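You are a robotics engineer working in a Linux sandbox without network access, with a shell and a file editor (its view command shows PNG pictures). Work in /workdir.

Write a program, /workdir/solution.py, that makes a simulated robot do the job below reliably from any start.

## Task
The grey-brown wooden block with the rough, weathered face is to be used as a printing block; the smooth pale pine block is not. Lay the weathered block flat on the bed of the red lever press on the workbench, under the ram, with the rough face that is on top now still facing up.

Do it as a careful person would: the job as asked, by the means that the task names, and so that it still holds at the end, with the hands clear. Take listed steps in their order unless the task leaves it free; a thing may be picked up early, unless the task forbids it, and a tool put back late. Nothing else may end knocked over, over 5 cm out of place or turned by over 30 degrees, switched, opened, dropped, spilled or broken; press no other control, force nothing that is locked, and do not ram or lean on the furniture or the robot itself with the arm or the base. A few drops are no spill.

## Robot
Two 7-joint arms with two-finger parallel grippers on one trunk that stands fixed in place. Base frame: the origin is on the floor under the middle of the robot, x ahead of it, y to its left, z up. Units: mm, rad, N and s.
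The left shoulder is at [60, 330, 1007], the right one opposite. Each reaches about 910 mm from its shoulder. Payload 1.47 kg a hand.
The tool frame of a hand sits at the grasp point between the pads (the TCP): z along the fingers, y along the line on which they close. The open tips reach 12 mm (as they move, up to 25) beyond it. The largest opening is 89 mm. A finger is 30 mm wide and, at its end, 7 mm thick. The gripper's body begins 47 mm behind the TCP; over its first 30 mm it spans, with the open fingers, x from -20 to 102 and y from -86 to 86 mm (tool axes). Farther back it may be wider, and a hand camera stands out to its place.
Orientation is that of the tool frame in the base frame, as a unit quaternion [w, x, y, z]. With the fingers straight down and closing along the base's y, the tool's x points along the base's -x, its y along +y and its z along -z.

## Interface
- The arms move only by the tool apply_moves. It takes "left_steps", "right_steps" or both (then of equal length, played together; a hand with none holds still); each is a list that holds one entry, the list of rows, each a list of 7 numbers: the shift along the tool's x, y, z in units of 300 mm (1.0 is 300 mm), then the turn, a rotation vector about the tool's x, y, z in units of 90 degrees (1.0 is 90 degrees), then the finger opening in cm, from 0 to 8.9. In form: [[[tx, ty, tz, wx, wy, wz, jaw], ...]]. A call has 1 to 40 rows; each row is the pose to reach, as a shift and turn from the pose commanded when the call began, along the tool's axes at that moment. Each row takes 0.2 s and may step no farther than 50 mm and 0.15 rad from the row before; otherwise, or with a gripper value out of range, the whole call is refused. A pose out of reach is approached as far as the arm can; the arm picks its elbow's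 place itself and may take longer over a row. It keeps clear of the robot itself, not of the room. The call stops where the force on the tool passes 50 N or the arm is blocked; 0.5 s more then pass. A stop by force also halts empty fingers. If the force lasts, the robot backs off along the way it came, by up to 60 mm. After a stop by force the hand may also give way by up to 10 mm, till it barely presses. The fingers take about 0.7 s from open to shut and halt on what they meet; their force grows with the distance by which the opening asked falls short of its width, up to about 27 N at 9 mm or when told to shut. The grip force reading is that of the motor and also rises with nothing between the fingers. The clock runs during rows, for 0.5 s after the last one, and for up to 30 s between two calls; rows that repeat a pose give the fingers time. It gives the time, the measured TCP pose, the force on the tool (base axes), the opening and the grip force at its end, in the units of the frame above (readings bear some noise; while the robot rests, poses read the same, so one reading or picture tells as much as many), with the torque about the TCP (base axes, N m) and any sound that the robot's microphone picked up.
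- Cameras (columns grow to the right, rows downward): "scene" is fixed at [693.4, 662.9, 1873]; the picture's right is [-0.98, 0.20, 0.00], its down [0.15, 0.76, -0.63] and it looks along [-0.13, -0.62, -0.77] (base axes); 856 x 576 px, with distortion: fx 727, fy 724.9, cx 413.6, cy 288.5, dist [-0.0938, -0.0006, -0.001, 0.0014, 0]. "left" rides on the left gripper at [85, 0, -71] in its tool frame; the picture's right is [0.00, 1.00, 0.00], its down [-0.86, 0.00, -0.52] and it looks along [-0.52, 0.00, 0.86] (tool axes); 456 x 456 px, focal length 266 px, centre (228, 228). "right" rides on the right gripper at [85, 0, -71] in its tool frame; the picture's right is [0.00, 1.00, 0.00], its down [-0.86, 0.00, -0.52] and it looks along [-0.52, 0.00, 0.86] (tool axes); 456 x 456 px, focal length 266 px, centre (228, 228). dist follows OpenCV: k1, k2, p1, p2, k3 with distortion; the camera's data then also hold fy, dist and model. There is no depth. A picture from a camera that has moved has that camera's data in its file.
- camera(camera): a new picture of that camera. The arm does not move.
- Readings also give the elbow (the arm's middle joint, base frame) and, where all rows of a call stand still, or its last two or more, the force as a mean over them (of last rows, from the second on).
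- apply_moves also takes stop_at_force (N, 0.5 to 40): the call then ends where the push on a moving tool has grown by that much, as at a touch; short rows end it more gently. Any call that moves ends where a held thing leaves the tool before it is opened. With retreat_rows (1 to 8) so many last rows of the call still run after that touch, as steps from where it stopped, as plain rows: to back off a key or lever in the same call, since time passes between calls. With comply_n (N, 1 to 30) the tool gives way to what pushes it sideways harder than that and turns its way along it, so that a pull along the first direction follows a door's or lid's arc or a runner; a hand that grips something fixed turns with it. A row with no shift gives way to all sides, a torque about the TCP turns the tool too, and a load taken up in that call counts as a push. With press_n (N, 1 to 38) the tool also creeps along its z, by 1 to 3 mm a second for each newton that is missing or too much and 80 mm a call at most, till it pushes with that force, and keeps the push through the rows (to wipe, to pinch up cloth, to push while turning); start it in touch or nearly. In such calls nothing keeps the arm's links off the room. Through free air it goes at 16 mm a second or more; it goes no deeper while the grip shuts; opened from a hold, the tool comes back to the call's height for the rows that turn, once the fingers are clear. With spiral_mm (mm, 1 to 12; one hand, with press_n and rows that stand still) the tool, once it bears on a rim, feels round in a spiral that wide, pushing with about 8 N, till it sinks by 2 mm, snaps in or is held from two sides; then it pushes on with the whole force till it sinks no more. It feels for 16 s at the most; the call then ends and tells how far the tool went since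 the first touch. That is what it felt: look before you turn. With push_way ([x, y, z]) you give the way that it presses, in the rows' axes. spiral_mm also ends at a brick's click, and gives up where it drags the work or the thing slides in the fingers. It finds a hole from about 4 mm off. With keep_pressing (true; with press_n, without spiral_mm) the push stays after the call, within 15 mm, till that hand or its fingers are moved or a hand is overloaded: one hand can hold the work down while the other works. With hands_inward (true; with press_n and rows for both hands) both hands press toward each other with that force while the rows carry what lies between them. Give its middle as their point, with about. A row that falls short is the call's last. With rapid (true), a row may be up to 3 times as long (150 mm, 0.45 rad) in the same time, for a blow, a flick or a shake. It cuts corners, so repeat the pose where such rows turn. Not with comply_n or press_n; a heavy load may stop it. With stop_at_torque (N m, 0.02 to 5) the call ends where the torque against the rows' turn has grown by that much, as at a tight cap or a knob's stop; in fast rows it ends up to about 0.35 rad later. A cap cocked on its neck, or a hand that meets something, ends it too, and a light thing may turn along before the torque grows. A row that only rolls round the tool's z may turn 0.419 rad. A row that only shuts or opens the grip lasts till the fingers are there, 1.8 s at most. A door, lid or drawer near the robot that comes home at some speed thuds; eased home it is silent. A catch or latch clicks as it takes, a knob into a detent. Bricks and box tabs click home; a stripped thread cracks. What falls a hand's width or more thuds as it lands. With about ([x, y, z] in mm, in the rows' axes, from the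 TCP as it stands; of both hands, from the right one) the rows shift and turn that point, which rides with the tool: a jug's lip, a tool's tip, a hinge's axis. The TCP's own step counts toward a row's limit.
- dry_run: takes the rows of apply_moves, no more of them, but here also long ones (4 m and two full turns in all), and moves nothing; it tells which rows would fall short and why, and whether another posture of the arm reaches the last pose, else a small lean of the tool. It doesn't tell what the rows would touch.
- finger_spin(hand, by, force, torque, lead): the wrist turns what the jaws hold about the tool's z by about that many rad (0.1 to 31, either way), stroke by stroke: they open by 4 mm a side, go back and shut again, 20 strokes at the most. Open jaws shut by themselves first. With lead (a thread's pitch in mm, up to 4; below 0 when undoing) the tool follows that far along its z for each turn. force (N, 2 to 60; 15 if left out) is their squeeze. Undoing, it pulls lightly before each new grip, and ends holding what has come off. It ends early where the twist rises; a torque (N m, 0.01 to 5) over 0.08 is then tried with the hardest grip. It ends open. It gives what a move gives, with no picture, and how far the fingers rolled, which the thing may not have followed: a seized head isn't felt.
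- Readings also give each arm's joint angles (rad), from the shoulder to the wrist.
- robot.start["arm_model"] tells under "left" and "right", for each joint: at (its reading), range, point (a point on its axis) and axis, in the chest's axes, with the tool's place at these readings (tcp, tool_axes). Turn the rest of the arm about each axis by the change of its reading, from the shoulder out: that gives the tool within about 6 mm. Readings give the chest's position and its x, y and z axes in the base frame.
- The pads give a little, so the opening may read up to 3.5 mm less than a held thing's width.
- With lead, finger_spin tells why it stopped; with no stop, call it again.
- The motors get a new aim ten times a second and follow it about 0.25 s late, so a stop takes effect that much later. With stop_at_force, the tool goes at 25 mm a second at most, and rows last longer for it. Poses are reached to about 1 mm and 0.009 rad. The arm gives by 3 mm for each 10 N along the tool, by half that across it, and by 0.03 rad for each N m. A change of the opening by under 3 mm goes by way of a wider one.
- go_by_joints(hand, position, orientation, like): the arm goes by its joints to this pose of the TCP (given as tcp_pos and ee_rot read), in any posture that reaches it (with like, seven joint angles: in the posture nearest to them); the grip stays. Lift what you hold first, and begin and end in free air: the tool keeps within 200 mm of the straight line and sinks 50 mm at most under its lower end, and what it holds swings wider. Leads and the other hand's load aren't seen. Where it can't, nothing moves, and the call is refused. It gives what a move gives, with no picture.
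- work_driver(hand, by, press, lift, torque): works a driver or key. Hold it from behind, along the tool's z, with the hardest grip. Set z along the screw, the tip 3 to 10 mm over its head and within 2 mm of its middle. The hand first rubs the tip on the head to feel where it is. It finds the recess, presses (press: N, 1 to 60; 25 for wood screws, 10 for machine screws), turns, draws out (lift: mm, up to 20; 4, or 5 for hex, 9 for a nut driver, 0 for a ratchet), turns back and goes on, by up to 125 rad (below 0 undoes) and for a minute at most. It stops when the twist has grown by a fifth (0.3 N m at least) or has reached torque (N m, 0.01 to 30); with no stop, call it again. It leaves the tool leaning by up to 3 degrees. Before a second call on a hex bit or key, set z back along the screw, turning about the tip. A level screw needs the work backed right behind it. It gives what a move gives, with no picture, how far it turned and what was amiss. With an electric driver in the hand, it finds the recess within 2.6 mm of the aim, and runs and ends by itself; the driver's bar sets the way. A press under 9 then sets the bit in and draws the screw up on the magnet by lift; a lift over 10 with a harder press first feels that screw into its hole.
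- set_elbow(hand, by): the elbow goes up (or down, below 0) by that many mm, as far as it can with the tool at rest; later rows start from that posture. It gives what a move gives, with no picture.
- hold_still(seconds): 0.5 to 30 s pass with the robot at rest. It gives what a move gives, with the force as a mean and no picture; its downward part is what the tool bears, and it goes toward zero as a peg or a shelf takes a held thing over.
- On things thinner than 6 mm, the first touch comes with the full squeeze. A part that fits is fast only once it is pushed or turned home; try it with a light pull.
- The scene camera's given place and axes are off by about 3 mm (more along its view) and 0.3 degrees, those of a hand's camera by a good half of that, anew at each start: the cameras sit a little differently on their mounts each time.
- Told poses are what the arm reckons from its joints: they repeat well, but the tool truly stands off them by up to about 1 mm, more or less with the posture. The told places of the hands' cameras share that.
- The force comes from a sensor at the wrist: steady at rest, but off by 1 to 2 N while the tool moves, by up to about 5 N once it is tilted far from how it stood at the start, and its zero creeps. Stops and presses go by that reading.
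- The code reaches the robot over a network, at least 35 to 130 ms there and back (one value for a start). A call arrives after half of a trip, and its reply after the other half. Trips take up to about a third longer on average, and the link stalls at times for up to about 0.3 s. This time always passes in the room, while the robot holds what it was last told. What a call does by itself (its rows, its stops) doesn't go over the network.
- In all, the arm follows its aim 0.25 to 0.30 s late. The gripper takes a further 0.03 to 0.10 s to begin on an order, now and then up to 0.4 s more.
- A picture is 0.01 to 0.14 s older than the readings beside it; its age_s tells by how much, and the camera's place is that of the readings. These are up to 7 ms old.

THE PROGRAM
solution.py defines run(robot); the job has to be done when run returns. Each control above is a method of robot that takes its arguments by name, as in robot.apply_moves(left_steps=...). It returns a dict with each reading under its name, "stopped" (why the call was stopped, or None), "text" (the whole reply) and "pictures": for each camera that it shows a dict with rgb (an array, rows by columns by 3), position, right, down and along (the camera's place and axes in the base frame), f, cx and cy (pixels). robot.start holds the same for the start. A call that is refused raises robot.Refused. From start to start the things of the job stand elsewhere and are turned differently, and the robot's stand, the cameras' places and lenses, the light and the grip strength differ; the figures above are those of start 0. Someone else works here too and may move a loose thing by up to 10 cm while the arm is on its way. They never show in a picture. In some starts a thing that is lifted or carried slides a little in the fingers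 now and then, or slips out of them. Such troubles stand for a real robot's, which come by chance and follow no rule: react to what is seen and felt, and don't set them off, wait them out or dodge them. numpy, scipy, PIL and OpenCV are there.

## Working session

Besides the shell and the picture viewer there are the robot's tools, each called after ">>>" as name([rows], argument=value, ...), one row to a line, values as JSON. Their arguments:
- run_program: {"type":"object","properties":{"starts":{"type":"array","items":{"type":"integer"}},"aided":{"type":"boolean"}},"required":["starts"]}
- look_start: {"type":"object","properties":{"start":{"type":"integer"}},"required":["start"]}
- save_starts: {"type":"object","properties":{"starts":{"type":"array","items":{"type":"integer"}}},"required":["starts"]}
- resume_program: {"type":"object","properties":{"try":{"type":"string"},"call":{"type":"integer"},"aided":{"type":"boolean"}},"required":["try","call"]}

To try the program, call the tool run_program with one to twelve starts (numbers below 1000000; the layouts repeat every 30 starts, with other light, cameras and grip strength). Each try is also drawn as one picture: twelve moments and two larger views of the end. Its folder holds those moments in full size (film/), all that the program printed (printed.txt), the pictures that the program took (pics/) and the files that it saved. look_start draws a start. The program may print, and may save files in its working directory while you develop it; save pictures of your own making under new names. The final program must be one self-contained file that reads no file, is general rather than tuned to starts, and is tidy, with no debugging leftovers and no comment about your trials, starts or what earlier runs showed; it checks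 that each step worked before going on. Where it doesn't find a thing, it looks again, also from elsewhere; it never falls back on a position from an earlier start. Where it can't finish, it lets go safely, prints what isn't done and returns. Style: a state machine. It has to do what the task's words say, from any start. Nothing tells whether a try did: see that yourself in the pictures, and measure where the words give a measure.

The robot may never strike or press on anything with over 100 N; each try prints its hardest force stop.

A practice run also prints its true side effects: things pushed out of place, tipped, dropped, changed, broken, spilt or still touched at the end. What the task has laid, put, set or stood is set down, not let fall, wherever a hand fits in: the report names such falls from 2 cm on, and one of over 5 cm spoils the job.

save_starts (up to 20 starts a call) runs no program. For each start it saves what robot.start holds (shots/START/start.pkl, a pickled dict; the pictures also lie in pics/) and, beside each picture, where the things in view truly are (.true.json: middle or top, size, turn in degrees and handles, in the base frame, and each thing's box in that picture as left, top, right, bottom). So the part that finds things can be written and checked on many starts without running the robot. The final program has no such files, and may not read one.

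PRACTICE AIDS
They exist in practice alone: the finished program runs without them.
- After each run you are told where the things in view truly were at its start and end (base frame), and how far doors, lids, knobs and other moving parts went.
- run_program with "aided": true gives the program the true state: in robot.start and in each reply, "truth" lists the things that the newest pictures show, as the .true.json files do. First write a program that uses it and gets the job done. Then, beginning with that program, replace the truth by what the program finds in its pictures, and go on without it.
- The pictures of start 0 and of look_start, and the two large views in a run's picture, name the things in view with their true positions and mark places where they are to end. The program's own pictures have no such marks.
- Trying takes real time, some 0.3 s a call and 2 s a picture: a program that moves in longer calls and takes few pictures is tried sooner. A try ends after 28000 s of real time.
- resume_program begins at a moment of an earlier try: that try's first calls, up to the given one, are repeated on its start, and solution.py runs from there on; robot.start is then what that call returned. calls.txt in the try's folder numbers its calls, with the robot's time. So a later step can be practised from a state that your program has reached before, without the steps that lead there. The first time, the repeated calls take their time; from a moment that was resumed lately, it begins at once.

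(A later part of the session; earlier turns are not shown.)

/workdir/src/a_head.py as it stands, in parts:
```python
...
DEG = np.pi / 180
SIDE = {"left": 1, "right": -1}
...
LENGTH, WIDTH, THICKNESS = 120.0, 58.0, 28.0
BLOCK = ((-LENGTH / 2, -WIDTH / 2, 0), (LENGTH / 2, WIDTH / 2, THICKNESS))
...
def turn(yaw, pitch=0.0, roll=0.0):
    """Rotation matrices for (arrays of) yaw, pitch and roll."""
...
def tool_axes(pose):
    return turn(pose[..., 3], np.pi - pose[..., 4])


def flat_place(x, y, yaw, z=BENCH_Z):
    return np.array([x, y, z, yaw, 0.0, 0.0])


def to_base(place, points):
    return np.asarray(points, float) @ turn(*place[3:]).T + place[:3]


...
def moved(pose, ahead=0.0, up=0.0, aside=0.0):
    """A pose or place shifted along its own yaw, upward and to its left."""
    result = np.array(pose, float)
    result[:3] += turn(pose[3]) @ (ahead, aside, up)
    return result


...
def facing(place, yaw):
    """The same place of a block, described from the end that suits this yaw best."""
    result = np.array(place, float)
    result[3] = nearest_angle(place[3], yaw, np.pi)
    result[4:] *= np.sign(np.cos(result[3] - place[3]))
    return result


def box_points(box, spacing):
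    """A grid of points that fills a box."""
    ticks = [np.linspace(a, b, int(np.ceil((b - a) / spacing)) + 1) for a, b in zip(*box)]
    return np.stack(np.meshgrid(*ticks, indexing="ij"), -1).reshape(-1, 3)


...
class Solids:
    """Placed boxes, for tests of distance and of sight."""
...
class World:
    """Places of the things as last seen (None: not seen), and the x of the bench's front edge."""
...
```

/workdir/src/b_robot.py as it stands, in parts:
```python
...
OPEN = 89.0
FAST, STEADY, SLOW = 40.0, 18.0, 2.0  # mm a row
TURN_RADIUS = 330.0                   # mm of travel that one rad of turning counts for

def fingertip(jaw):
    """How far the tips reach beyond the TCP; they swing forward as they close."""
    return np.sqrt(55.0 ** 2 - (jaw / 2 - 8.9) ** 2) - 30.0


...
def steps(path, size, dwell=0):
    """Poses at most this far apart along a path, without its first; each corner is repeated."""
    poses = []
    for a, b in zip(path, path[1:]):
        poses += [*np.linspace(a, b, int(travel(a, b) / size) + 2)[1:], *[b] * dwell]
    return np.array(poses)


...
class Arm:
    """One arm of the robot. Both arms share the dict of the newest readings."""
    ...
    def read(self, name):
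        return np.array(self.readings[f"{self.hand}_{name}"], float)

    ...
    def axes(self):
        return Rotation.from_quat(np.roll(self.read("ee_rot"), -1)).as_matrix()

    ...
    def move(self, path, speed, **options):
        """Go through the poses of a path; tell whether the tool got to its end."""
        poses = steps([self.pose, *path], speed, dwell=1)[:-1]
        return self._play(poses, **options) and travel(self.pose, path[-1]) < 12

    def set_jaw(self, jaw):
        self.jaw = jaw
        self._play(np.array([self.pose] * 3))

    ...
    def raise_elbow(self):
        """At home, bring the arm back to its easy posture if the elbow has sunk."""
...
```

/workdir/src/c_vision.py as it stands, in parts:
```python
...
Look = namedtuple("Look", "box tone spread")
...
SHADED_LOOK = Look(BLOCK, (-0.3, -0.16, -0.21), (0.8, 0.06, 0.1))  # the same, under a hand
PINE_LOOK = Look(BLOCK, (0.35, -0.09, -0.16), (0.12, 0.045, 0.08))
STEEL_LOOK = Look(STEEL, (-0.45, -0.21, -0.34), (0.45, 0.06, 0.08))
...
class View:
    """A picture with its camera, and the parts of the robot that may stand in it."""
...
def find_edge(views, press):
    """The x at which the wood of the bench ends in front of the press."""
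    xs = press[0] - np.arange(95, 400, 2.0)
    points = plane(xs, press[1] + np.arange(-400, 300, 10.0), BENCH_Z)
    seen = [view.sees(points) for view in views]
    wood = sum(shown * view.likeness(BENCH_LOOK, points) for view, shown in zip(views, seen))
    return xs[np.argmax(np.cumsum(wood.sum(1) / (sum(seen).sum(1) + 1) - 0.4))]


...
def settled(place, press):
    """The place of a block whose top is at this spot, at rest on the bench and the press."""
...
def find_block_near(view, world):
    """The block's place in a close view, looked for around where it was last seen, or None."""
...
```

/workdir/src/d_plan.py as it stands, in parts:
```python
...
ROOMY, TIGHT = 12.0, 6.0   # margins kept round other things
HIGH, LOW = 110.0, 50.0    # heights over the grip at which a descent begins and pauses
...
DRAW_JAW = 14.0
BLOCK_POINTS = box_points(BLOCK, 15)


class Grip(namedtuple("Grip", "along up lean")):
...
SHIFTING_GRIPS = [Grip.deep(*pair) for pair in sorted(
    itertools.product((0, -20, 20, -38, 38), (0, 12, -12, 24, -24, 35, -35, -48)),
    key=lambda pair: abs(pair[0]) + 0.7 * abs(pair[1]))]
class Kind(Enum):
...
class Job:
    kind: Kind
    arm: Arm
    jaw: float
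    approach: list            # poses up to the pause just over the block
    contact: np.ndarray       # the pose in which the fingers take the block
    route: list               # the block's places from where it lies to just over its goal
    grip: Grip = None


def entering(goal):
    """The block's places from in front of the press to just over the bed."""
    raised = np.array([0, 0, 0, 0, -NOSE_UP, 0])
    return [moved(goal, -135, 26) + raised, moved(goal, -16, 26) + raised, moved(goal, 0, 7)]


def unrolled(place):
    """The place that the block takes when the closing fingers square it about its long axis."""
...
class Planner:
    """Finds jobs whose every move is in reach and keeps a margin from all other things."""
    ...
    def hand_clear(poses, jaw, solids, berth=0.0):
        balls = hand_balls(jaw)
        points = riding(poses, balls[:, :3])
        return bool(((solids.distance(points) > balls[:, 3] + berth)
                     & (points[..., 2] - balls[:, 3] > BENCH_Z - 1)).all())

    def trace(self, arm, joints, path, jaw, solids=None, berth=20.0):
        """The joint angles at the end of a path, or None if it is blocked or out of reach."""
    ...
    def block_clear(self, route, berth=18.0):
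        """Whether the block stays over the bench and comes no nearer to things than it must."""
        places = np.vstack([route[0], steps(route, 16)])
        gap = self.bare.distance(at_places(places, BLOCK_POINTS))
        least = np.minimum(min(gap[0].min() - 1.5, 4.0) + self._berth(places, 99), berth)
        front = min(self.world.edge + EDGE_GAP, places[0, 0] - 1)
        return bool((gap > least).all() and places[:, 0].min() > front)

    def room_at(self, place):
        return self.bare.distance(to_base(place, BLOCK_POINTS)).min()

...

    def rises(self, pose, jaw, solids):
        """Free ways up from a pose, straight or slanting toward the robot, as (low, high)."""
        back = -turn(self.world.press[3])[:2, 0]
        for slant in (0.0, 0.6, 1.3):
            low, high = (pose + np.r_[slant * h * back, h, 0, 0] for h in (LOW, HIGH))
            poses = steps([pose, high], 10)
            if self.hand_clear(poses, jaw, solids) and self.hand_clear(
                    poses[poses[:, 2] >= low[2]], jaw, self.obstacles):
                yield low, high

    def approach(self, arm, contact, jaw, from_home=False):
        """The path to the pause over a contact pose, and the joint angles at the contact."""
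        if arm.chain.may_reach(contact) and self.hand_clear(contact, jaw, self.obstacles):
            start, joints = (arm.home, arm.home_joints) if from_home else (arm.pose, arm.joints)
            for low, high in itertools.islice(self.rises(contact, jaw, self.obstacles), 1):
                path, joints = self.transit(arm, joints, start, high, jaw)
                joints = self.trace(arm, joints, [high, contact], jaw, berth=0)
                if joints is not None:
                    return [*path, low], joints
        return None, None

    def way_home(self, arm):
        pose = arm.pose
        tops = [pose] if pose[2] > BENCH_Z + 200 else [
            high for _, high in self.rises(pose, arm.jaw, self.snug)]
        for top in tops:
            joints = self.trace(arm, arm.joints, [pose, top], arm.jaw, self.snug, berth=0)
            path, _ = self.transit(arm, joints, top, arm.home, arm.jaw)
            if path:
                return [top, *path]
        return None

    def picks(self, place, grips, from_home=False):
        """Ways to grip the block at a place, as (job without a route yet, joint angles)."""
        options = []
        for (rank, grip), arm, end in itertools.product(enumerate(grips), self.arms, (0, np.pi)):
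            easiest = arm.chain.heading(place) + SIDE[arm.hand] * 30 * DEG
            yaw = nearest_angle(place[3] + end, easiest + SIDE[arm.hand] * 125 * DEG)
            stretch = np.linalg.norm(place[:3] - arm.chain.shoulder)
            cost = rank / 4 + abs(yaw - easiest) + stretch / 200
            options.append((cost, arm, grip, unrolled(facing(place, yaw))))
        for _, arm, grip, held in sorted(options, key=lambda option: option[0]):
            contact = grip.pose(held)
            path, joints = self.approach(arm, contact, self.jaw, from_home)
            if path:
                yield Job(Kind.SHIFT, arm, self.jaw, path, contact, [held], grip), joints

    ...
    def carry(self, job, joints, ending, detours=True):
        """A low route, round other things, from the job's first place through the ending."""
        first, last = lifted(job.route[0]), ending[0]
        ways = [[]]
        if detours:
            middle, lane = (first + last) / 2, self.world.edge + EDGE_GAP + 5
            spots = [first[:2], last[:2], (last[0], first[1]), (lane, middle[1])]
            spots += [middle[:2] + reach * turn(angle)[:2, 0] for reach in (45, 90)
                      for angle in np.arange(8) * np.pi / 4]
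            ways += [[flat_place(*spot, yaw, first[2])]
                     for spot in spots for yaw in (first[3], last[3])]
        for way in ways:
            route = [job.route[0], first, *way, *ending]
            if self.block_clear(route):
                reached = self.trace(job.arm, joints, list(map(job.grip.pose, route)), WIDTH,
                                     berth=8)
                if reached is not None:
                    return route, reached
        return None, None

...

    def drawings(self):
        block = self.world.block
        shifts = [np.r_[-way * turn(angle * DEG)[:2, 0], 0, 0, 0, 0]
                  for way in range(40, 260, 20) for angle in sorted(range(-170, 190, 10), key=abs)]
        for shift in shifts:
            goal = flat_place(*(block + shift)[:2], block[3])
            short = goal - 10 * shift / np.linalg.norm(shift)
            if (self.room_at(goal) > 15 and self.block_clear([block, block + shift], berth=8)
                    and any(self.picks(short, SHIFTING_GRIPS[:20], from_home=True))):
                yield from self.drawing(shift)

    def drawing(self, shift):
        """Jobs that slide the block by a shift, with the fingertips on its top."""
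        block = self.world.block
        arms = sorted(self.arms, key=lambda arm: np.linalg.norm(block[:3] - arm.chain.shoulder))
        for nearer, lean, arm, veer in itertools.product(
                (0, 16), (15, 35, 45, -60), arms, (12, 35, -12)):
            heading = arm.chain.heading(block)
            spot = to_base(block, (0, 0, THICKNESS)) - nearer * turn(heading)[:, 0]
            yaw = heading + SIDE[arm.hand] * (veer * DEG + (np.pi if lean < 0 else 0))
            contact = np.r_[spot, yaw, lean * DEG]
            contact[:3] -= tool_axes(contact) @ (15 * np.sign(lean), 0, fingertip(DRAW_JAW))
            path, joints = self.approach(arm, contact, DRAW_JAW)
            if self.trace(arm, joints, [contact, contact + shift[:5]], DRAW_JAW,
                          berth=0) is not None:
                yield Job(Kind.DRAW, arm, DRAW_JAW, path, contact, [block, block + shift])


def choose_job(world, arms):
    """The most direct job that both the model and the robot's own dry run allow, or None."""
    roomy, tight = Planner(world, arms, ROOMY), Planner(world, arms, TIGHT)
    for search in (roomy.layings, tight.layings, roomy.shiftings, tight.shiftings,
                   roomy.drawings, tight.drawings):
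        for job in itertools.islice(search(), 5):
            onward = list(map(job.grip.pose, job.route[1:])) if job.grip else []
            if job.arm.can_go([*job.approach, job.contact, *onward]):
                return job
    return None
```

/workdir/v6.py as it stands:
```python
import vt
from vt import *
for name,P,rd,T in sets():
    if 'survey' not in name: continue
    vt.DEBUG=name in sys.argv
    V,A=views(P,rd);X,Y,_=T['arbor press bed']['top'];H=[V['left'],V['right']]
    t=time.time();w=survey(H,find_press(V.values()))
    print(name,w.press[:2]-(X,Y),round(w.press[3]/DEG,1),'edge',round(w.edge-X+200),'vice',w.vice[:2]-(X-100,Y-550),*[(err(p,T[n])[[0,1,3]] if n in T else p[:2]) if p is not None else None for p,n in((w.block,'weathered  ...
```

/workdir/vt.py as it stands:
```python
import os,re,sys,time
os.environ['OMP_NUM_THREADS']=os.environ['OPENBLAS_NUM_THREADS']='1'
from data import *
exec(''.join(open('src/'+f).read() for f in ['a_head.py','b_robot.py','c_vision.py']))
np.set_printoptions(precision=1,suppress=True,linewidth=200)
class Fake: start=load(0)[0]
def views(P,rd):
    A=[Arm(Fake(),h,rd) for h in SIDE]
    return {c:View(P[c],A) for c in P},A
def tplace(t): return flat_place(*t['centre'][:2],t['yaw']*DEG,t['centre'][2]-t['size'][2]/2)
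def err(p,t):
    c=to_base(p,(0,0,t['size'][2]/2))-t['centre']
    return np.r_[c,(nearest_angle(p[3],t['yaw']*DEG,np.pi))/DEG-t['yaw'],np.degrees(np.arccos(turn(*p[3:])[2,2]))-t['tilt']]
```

```bash
cd /workdir && python - <<'EOF'
s=open('src/c_vision.py').read()
s=s.replace("PINE_LOOK = Look(BLOCK, (0.35, -0.09, -0.16), (0.12, 0.045, 0.08))","PINE_LOOK = Look(BLOCK, (0.37, -0.1, -0.18), (0.15, 0.05, 0.09))")
s=s.replace('''    """The x at which the wood of the bench ends in front of the press."""''','''    """The x of the bench's front edge: where its wood ends, less what shows of its front face."""''')
s=s.replace("(sum(seen).sum(1) + 1) - 0.4))]","(sum(seen).sum(1) + 1) - 0.4))] + 10")
open('src/c_vision.py','w').write(s)

s=open('src/d_plan.py').read()
s=s.replace('''BLOCK_POINTS = box_points(BLOCK, 15)
''','''BLOCK_POINTS = box_points(BLOCK, 15)
BLOCK_CORE = BLOCK + np.outer((1, -1), (1, 1, 1))
''')
s=s.replace('''    def rises(self, pose, jaw, solids):
        """Free ways up from a pose, straight or slanting toward the robot, as (low, high)."""
        back = -turn(self.world.press[3])[:2, 0]
        for slant in (0.0, 0.6, 1.3):
            low, high = (pose + np.r_[slant * h * back, h, 0, 0] for h in (LOW, HIGH))
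            poses = steps([pose, high], 10)
            if self.hand_clear(poses, jaw, solids) and self.hand_clear(
                    poses[poses[:, 2] >= low[2]], jaw, self.obstacles):
                yield low, high

    def approach(self, arm, contact, jaw, from_home=False):''','''    def rises(self, pose, jaw, solids, block):
        """Free ways up from a pose at the block, straight or slanting back, as (low, high)."""
        slants = itertools.product((0.6, 1.3), (pose[3], self.world.press[3]))
        for slant, yaw in [(0.0, 0.0), *slants]:
            back = -slant * turn(yaw)[:2, 0]
            low, high = (pose + np.r_[h * back, h, 0, 0] for h in (LOW, HIGH))
            poses = steps([pose, high], 10)
            if (self.hand_clear(poses, jaw, solids)
                    and self.hand_clear(poses[poses[:, 2] >= low[2]], jaw, self.obstacles)
                    and (block is None
                         or self.hand_clear(poses, jaw, Solids([(block, BLOCK_CORE)])))):
                yield low, high

    def approach(self, arm, contact, jaw, block, from_home=False):''')
s=s.replace('''            for low, high in itertools.islice(self.rises(contact, jaw, self.obstacles), 1):''','''            for low, high in itertools.islice(self.rises(contact, jaw, self.obstacles, block), 1):''')
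s=s.replace('''high for _, high in self.rises(pose, arm.jaw, self.snug)]''','''high for _, high in self.rises(pose, arm.jaw, self.snug, self.world.block)]''')
s=s.replace('''self.approach(arm, contact, self.jaw, from_home)''','''self.approach(arm, contact, self.jaw, place, from_home)''')
s=s.replace('''        """A low route, round other things, from the job's first place through the ending."""''','''        """A route from the job's first place through the ending: low and round other things,
        or else over them."""''')
s=s.replace('''                     for spot in spots for yaw in (first[3], last[3])]
''','''                     for spot in spots for yaw in (first[3], last[3])]
            ways.append([moved(first, up=40), moved(last, up=40)])
''')
a=s.index('    def drawings(self):');b=s.index('def choose_job')
s=s[:a]+'''    def drawings(self):
        """Jobs that slide the block, straight or round a corner, to where it can be gripped."""
        block = self.world.block
        shifts = [np.r_[-way * turn(angle * DEG)[:2, 0], 0, 0, 0, 0]
                  for way in range(40, 260, 20) for angle in sorted(range(-170, 190, 10), key=abs)]
        for cornered, shift in itertools.product((False, True), shifts):
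            route = [block, *[block + shift * (0, 1, 0, 0, 0, 0)] * cornered, block + shift]
            goal = flat_place(*route[-1][[0, 1, 3]])
            short = goal - 10 * shift / np.linalg.norm(shift)
            if (self.room_at(goal) > 15 and self.block_clear(route, berth=8)
                    and any(self.picks(short, SHIFTING_GRIPS[:20], from_home=True))):
                yield from self.drawing(route)

    def drawing(self, route):
        """Jobs that slide the block along a route, with the fingertips on its top."""
        block = route[0]
        arms = sorted(self.arms, key=lambda arm: np.linalg.norm(block[:3] - arm.chain.shoulder))
        for nearer, lean, arm, veer in itertools.product(
                (0, 16), (15, 35, 45, -60), arms, (12, 35, -12)):
            heading = arm.chain.heading(block)
            spot = to_base(block, (0, 0, THICKNESS)) - nearer * turn(heading)[:, 0]
            yaw = heading + SIDE[arm.hand] * (veer * DEG + (np.pi if lean < 0 else 0))
            contact = np.r_[spot, yaw, lean * DEG]
            contact[:3] -= tool_axes(contact) @ (15 * np.sign(lean), 0, fingertip(DRAW_JAW))
            path, joints = self.approach(arm, contact, DRAW_JAW, block)
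            poses = [contact + (place - block)[:5] for place in route]
            if self.trace(arm, joints, poses, DRAW_JAW, berth=0) is not None:
                yield Job(Kind.DRAW, arm, DRAW_JAW, path, contact, route)


'''+s[b:]
open('src/d_plan.py','w').write(s)
EOF
cat > src/e_run.py <<'EOF'
# ---------------------------------------------------------------------------------------------
# The state machine
# ---------------------------------------------------------------------------------------------
SQUEEZE = WIDTH - 16  # an opening that gives the full grip force
MOST_JOBS = 20


class State(Enum):
    FIND_PRESS = auto()
    SURVEY = auto()
    PLAN = auto()
    APPROACH = auto()
    DRAW = auto()
    GRIP = auto()
    CARRY = auto()
    SET_DOWN = auto()
    LET_GO = auto()
    WITHDRAW = auto()
    DONE = auto()
    FAILED = auto()


class Machine:
    """Each state is the method of its name, which returns the next state.

    Every job, finished or broken off, ends with WITHDRAW and a new SURVEY. Only SURVEY, with
    the hands clear, decides that the work is done.
    """

    def __init__(self, robot):
        self.robot = robot
        self.readings = dict(robot.start)
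        self.arms = [Arm(robot, hand, self.readings) for hand in SIDE]
        self.world = World()
        self.bench_tones = {}
        self.job = None
        self.jobs_begun = 0
        self.unconfirmed = None  # a surveyed place of the block that the close look did not find
        self.trouble = None

    def run(self):
        state = State.FIND_PRESS
        while state not in (State.DONE, State.FAILED):
            try:
                state = getattr(self, state.name.lower())()
            except self.robot.Refused as refusal:
                state = self.give_up(f"the robot refused a move ({refusal})")
        if state is State.DONE:
            print("Done: the weathered block lies flat on the bed, under the ram.")
        else:
            print(f"Not done: the weathered block is not known to lie under the ram; {self.trouble}.")

    def give_up(self, trouble):
        """End the work, after putting down what is held."""
        first, self.trouble = self.trouble is None, self.trouble or trouble
        return State.SET_DOWN if first and self.job and self.holding() else State.FAILED

    def holding(self):
        arm = self.job.arm
        return abs(arm.read("finger_gap") - WIDTH) < 5 and arm.read("grasp_force") > 5

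    def look(self, camera):
        picture = self.robot.camera(camera=camera)["pictures"][camera]
        return View(picture, self.arms, self.bench_tones.get(camera))

    def look_from(self, poses):
        for arm, pose in zip(self.arms, poses):
            arm.move([np.array(pose)], FAST)
        return [self.look(arm.hand) for arm in self.arms]

    def go_home(self):
        for arm in self.arms:
            arm.move([arm.home], FAST)
            arm.raise_elbow()

    # -- states --
    def find_press(self):
        views = [View(picture, self.arms) for picture in self.robot.start["pictures"].values()]
        self.world.press = find_press(views) if self.world.press is None else None
        for veer in (-15, 30):
            if self.world.press is None:
                poses = [(*arm.home[:3], SIDE[arm.hand] * veer * DEG, 25 * DEG) for arm in self.arms]
                self.world.press = find_press([*self.look_from(poses), self.look("scene")])
        if self.world.press is None:
            return self.give_up("the red press was not found")
        return State.SURVEY

    def survey(self):
        x, y = self.world.press[:2]
        for back, z, lean, left, right in VIEWPOINTS:
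            views = self.look_from([(min(x - back, 570), y + aside, z, yaw * DEG, lean * DEG)
                                    for aside, yaw in (left, right)])
            seen = survey(views, self.world.press)
            if seen.block is not None:
                break
        else:
            return self.give_up("the block was not found")
        self.world = replace(self.world, **{name: value for name, value in vars(seen).items()
                                            if value is not None})
        self.bench_tones = {hand: view.bench_tone for hand, view in zip(SIDE, views)}
        self.go_home()
        return State.DONE if self.world.block_is_under_ram() else State.PLAN

    def plan(self):
        if self.jobs_begun == MOST_JOBS:
            return self.give_up("too many attempts failed")
        self.jobs_begun += 1
        self.job = choose_job(self.world, self.arms)
        if self.job is None:
            return self.give_up("no safe way to move it was found")
        print(f"{self.job.kind.name.capitalize()} the block with the {self.job.arm.hand} hand.")
        return State.APPROACH

    def approach(self):
        """Go to just over the block, look whether it is still there, and correct the aim."""
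        job, arm, known = self.job, self.job.arm, self.world.block
        arm.jaw = job.jaw
        if not (arm.move(job.approach[:-1], FAST) and arm.move(job.approach[-1:], STEADY)):
            print("The hand was stopped on its way to the block.")
            return State.WITHDRAW
        seen = find_block_near(self.look(arm.hand), self.world)
        if seen is not None and close_to(seen, known, 11, 6 * DEG):
            change = seen - known
            job.contact, job.route[0] = job.contact + change[:5], job.route[0] + change
            if job.grip:
                job.contact = job.grip.pose(job.route[0])
            self.world.block = seen
        elif self.unconfirmed is None or not close_to(self.unconfirmed, known, 5, 3 * DEG):
            print("The block is not seen where it was.")
            self.unconfirmed = known
            return State.WITHDRAW
        return State.DRAW if job.kind is Kind.DRAW else State.GRIP

    def draw(self):
        job, arm = self.job, self.job.arm
        if arm.move([moved(job.contact, up=12)], GUARDED, stop_at_force=6):
            arm.move([moved(job.contact, up=-8)], SLOW, stop_at_force=5)
            if self.readings["stopped"]:
                for a, b in zip(job.route, job.route[1:]):
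                    if not arm.move([arm.pose + np.r_[(b - a)[:2], 0, 0, 0]], 6.5, press_n=8,
                                    push_way=(-arm.axes[2]).tolist()):
                        break
        self.world.block = None
        return State.WITHDRAW

    def grip(self):
        job, arm = self.job, self.job.arm
        if not arm.move([job.contact + job.over, job.contact], GUARDED, stop_at_force=8):
            print("The fingers met something on their way down.")
            self.world.block = None
            return State.WITHDRAW
        arm.set_jaw(SQUEEZE)
        if not self.holding():
            print("The fingers did not close on the block.")
            return State.LET_GO
        return State.CARRY

    def carry(self):
        job, arm = self.job, self.job.arm
        for place in job.route[1:]:
            near_column = close_to(place, self.world.goal(), 10, np.pi)
            speed, guard = (GUARDED, {"stop_at_force": 10}) if near_column else (STEADY, {})
            arrived = arm.move([job.grip.pose(place)], speed, **guard)
            if not self.holding():
                print("The block has left the fingers.")
                self.world.block = None
                return State.WITHDRAW
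            if not arrived:
                print("The hand was stopped while it carried the block.")
                break
        return State.SET_DOWN

    def set_down(self):
        """Lower the block until something bears it."""
        arm, grip = self.job.arm, self.job.grip
        held = grip.place(arm.pose)
        rest = grip.pose(settled(held, self.world.press))
        if arm.pose[2] < rest[2] + 12 or arm.move([moved(arm.pose, up=rest[2] + 8 - arm.pose[2])],
                                                  GUARDED, stop_at_force=10):
            arm.move([moved(arm.pose, up=rest[2] - 6 - arm.pose[2])], SLOW, stop_at_force=10)
        return State.LET_GO

    def let_go(self):
        arm = self.job.arm
        self.world.block = self.job.grip.place(arm.pose) if self.holding() else None
        arm.set_jaw(self.job.jaw)
        return State.WITHDRAW

    def withdraw(self):
        arm = self.job.arm
        for margin in (ROOMY, TIGHT, 0.0, -8.0):
            world = self.world if margin > 0 else replace(self.world, block=None)
            path = Planner(world, self.arms, margin).way_home(arm)
            if path and arm.move(path[:1], STEADY) and arm.move(path[1:], FAST):
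                arm.jaw = OPEN
                arm.raise_elbow()
                return State.FAILED if self.trouble else State.SURVEY
        return self.give_up("the hand found no free way back")


def run(robot):
    Machine(robot).run()
EOF
python - <<'EOF'
s=open('/workdir/src/e_run.py').read()
s=s.replace('''MOST_JOBS = 20
''','''MOST_JOBS = 20

# From where the hands look over the bench, in the order tried: the distance before the press,
# the height, the lean in degrees, and for each hand its y from the press and its yaw in degrees.
VIEWPOINTS = [(210, 1190, 14, (50, -5), (-250, 0)),
              (190, 1130, 14, (130, -30), (-170, 25)),
              (180, 1220, 20, (-60, -15), (-400, -5)),
              (260, 1220, 10, (230, 5), (-100, 0))]
''')
open('/workdir/src/e_run.py','w').write(s)
s=open('/workdir/src/b_robot.py').read()
s=s.replace('''FAST, STEADY, SLOW = 40.0, 18.0, 2.0  # mm a row
TURN_RADIUS = 330.0                   # mm of travel that one rad of turning counts for''','''FAST, STEADY, GUARDED, SLOW = 40.0, 18.0, 5.0, 2.0  # mm a row
TURN_RADIUS = 330.0  # mm of travel that one rad of turning counts for''')
open('/workdir/src/b_robot.py','w').write(s)
s=open('/workdir/src/a_head.py').read()
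s=s.replace('''def box_points(''','''def close_to(a, b, distance, angle):
    """Whether two places of a block agree, seen from above."""
    return np.linalg.norm(a[:2] - b[:2]) < distance and abs(facing(a, b[3])[3] - b[3]) < angle


def box_points(''')
s=s.rstrip()+'''

    def block_is_under_ram(self):
        goal = self.goal()
        flat = abs(self.block[2] - goal[2]) < 1 and not self.block[4:].any()
        return flat and close_to(self.block, goal, 9, 10 * DEG)
'''
open('/workdir/src/a_head.py','w').write(s)
s=open('/workdir/src/e_run.py').read()
s=s.replace('''            change = seen - known
            job.contact, job.route[0] = job.contact + change[:5], job.route[0] + change
            if job.grip:
                job.contact = job.grip.pose(job.route[0])
            self.world.block = seen
''','''            job.follow(seen - known)
            self.world.block = seen
''').replace("[job.contact + job.over, job.contact]","[job.approach[-1], job.contact]")
open('/workdir/src/e_run.py','w').write(s)
s=open('/workdir/src/d_plan.py').read()
s=s.replace('''    grip: Grip = None
''','''    grip: Grip = None

    def follow(self, change):
        """Take up a small change of the block's place."""
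        self.route[0] = self.route[0] + change
        contact = (self.grip.pose(self.route[0]) if self.grip
                   else self.contact + np.r_[change[:3], 0, 0])
        self.approach[-1] = self.approach[-1] + contact - self.contact
        self.contact = contact
''')
open('/workdir/src/d_plan.py','w').write(s)
EOF
cat > src/z_dev.py <<'EOF'
import pickle
def run(robot):
    T={};log=[];m=Machine(robot);tag=['start',0]
    def upd(r):
        for x in r.get('truth') or []: T[x['name']]=x
    upd(robot.start)
    def look(camera):
        r=robot.camera(camera=camera);upd(r);p=r['pictures'][camera]
        rd={k:v for k,v in m.readings.items() if k not in('pictures','text','arm_model')};rd['world']=dict(vars(m.world));rd['tones']=dict(m.bench_tones);rd['grip']=tuple(m.job.grip) if m.job and m.job.grip else None
        log.append((f'{tag[0]}{tag[1]}',camera,p,rd,dict(T)))
        return View(p,m.arms,m.bench_tones.get(camera))
    m.look=look
    def f(p): return None if p is None else ' '.join('%.0f'%v for v in np.r_[p[:3],p[3:]/DEG])
    def wrap(n):
        g=getattr(m,n)
        def h():
            tag[0]=n;tag[1]+=1
            if 'HOOK' in globals():
                s=HOOK(m,n,T)
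                if s: return s
            s=g();upd(m.readings) if n not in('survey','approach') else 0;b=T.get('weathered block');tr=f"| true {' '.join('%.0f'%v for v in b['centre'])} {b['yaw']:.0f} t{b['tilt']}" if b else ''
            c=f"{m.readings['clock']:.0f}"
            if n=='survey': print(' ',c,n,'block',f(m.world.block),tr,*([f(m.world.press),'st',m.world.steel is not None,'pi',m.world.pine is not None] if m.jobs_begun==0 else []))
            elif n=='plan' and m.job: j=m.job;print(' ',c,'jaw',j.jaw,'along',j.grip and j.grip.along,'at',f(j.contact),'to',f(j.route[-1]),len(j.route))
            elif n=='approach': print(' ',c,n,f(m.world.block),tr)
            elif n in('set_down','draw') or n in('grip','carry') and s not in(State.CARRY,State.SET_DOWN): a=m.job.arm;print(' ',c,n,f(a.pose),'gap',a.read('finger_gap'),'F',a.read('wrist_force'),(m.readings['stopped'] or '')[28:60],tr)
            if INHAND and n in('grip','carry') and s in(State.CARRY,State.SET_DOWN): look(m.job.arm.hand)
            return s
        setattr(m,n,h)
    for s in list(State)[:-2]: wrap(s.name.lower())
    try: m.run()
    finally: pickle.dump(log,open('log.pkl','wb'))
INHAND=True
EOF
cat > build.py <<'EOF'
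import sys
parts=['a_head','b_robot','c_vision','d_plan','e_run']+sys.argv[1:]
open('solution.py','w').write('\n\n\n'.join(open(f'src/{p}.py').read().strip('\n') for p in parts)+'\n')
EOF
sed -i "s/exec(''.join/exec('\\\\n'.join/" offplan.py vt.py
python build.py z_dev && python -c "import solution" && python v6.py | cut -c1-150 | head -3 && python offplan.py | cut -c1-170
```

```text
003_start0:survey [ 1.5 -0.4] 0.3 edge 3 vice [5.1 3.6] [ 1.2  2.2 -0.3] [1.  3.3 1.1] None 1.8 0.044
003_start1:survey [-1.5 -0.1] 0.5 edge -3 vice [-1.1  3.7] [-1.2  3.3  0.2] [-0.5  4.3 -0.3] [-1.6 -0.2  0.6] 1.5 0.047 0.007
003_start2:survey [-1.5 -0.1] 0.6 edge -1 vice [-1.1  4.3] [-0.8  1.8 -0.8] [-1.   4.9 -0.3] [-0.9 -3.   1.1] 1.5 0.038 0.006
0 True ['SHIFT r j78 a20 y-110 l-24 n2,4 >650,-90,-180 0.2s', 'LAY r j78 a-34 y0 l35 n2,6 0.0s']
1 True ['SHIFT l j78 a0 y56 l0 n2,4 >600,-90,0 0.1s', 'LAY r j78 a-34 y0 l35 n2,6 0.0s']
2 True ['LAY l j78 a-34 y60 l35 n2,6 0.0s']
3 True ['SHIFT r j78 a0 y-141 l-12 n2,4 >700,25,-180 0.1s', 'LAY l j78 a-34 y0 l35 n2,6 0.0s']
4 True ['LAY l j78 a-34 y0 l35 n2,7 0.0s']
5 True ['DRAW r j14 a0 y-5 l15 n2,2 >577,-265,-90 0.1s', 'LAY r j78 a-44 y-90 l30 n2,6 0.0s']
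6 True ['LAY r j78 a-34 y-83 l35 n2,7 0.0s']
7 True ['DRAW r j14 a0 y-23 l35 n2,2 >744,-146,-66 0.7s', 'SHIFT r j78 a-20 y-66 l24 n2,4 >650,-90,0 0.1s', 'LAY r j78 a-34 y0 l35 n2,6 0.0s']
8 True ['LAY r j78 a-34 y-41 l35 n2,7 0.0s']
9 True ['SHIFT r j78 a0 y-112 l0 n2,4 >700,-75,-180 0.1s', 'LAY l j78 a-34 y0 l35 n2,6 0.0s']
10 True ['LAY r j78 a-34 y-19 l35 n2,7 0.0s']
11 True ['SHIFT r j78 a0 y-114 l0 n2,4 >700,-75,-180 0.1s', 'LAY l j78 a-34 y0 l35 n2,6 0.0s']
12 True ['LAY r j78 a-34 y12 l35 n2,6 0.0s']
13 True ['SHIFT r j78 a20 y-132 l-12 n2,5 >600,-40,-180 0.2s', 'LAY r j78 a-34 y0 l35 n2,6 0.0s']
14 True ['LAY r j78 a-34 y-22 l35 n2,7 0.0s']
15 True ['SHIFT r j78 a0 y-140 l0 n2,4 >650,-40,-180 0.1s', 'LAY r j78 a-34 y0 l35 n2,6 0.0s']
16 True ['SHIFT r j78 a0 y-74 l0 n2,4 >600,10,0 0.2s', 'LAY l j78 a-34 y0 l35 n2,6 0.0s']
17 True ['LAY r j78 a-34 y-41 l35 n2,6 0.0s']
18 True ['SHIFT r j78 a0 y-70 l0 n2,4 >650,-40,0 0.2s', 'LAY r j78 a-34 y0 l35 n2,6 0.0s']
19 True ['SHIFT r j78 a0 y-142 l-12 n2,4 >650,-90,0 0.2s', 'LAY r j78 a-34 y0 l35 n2,6 0.0s']
```

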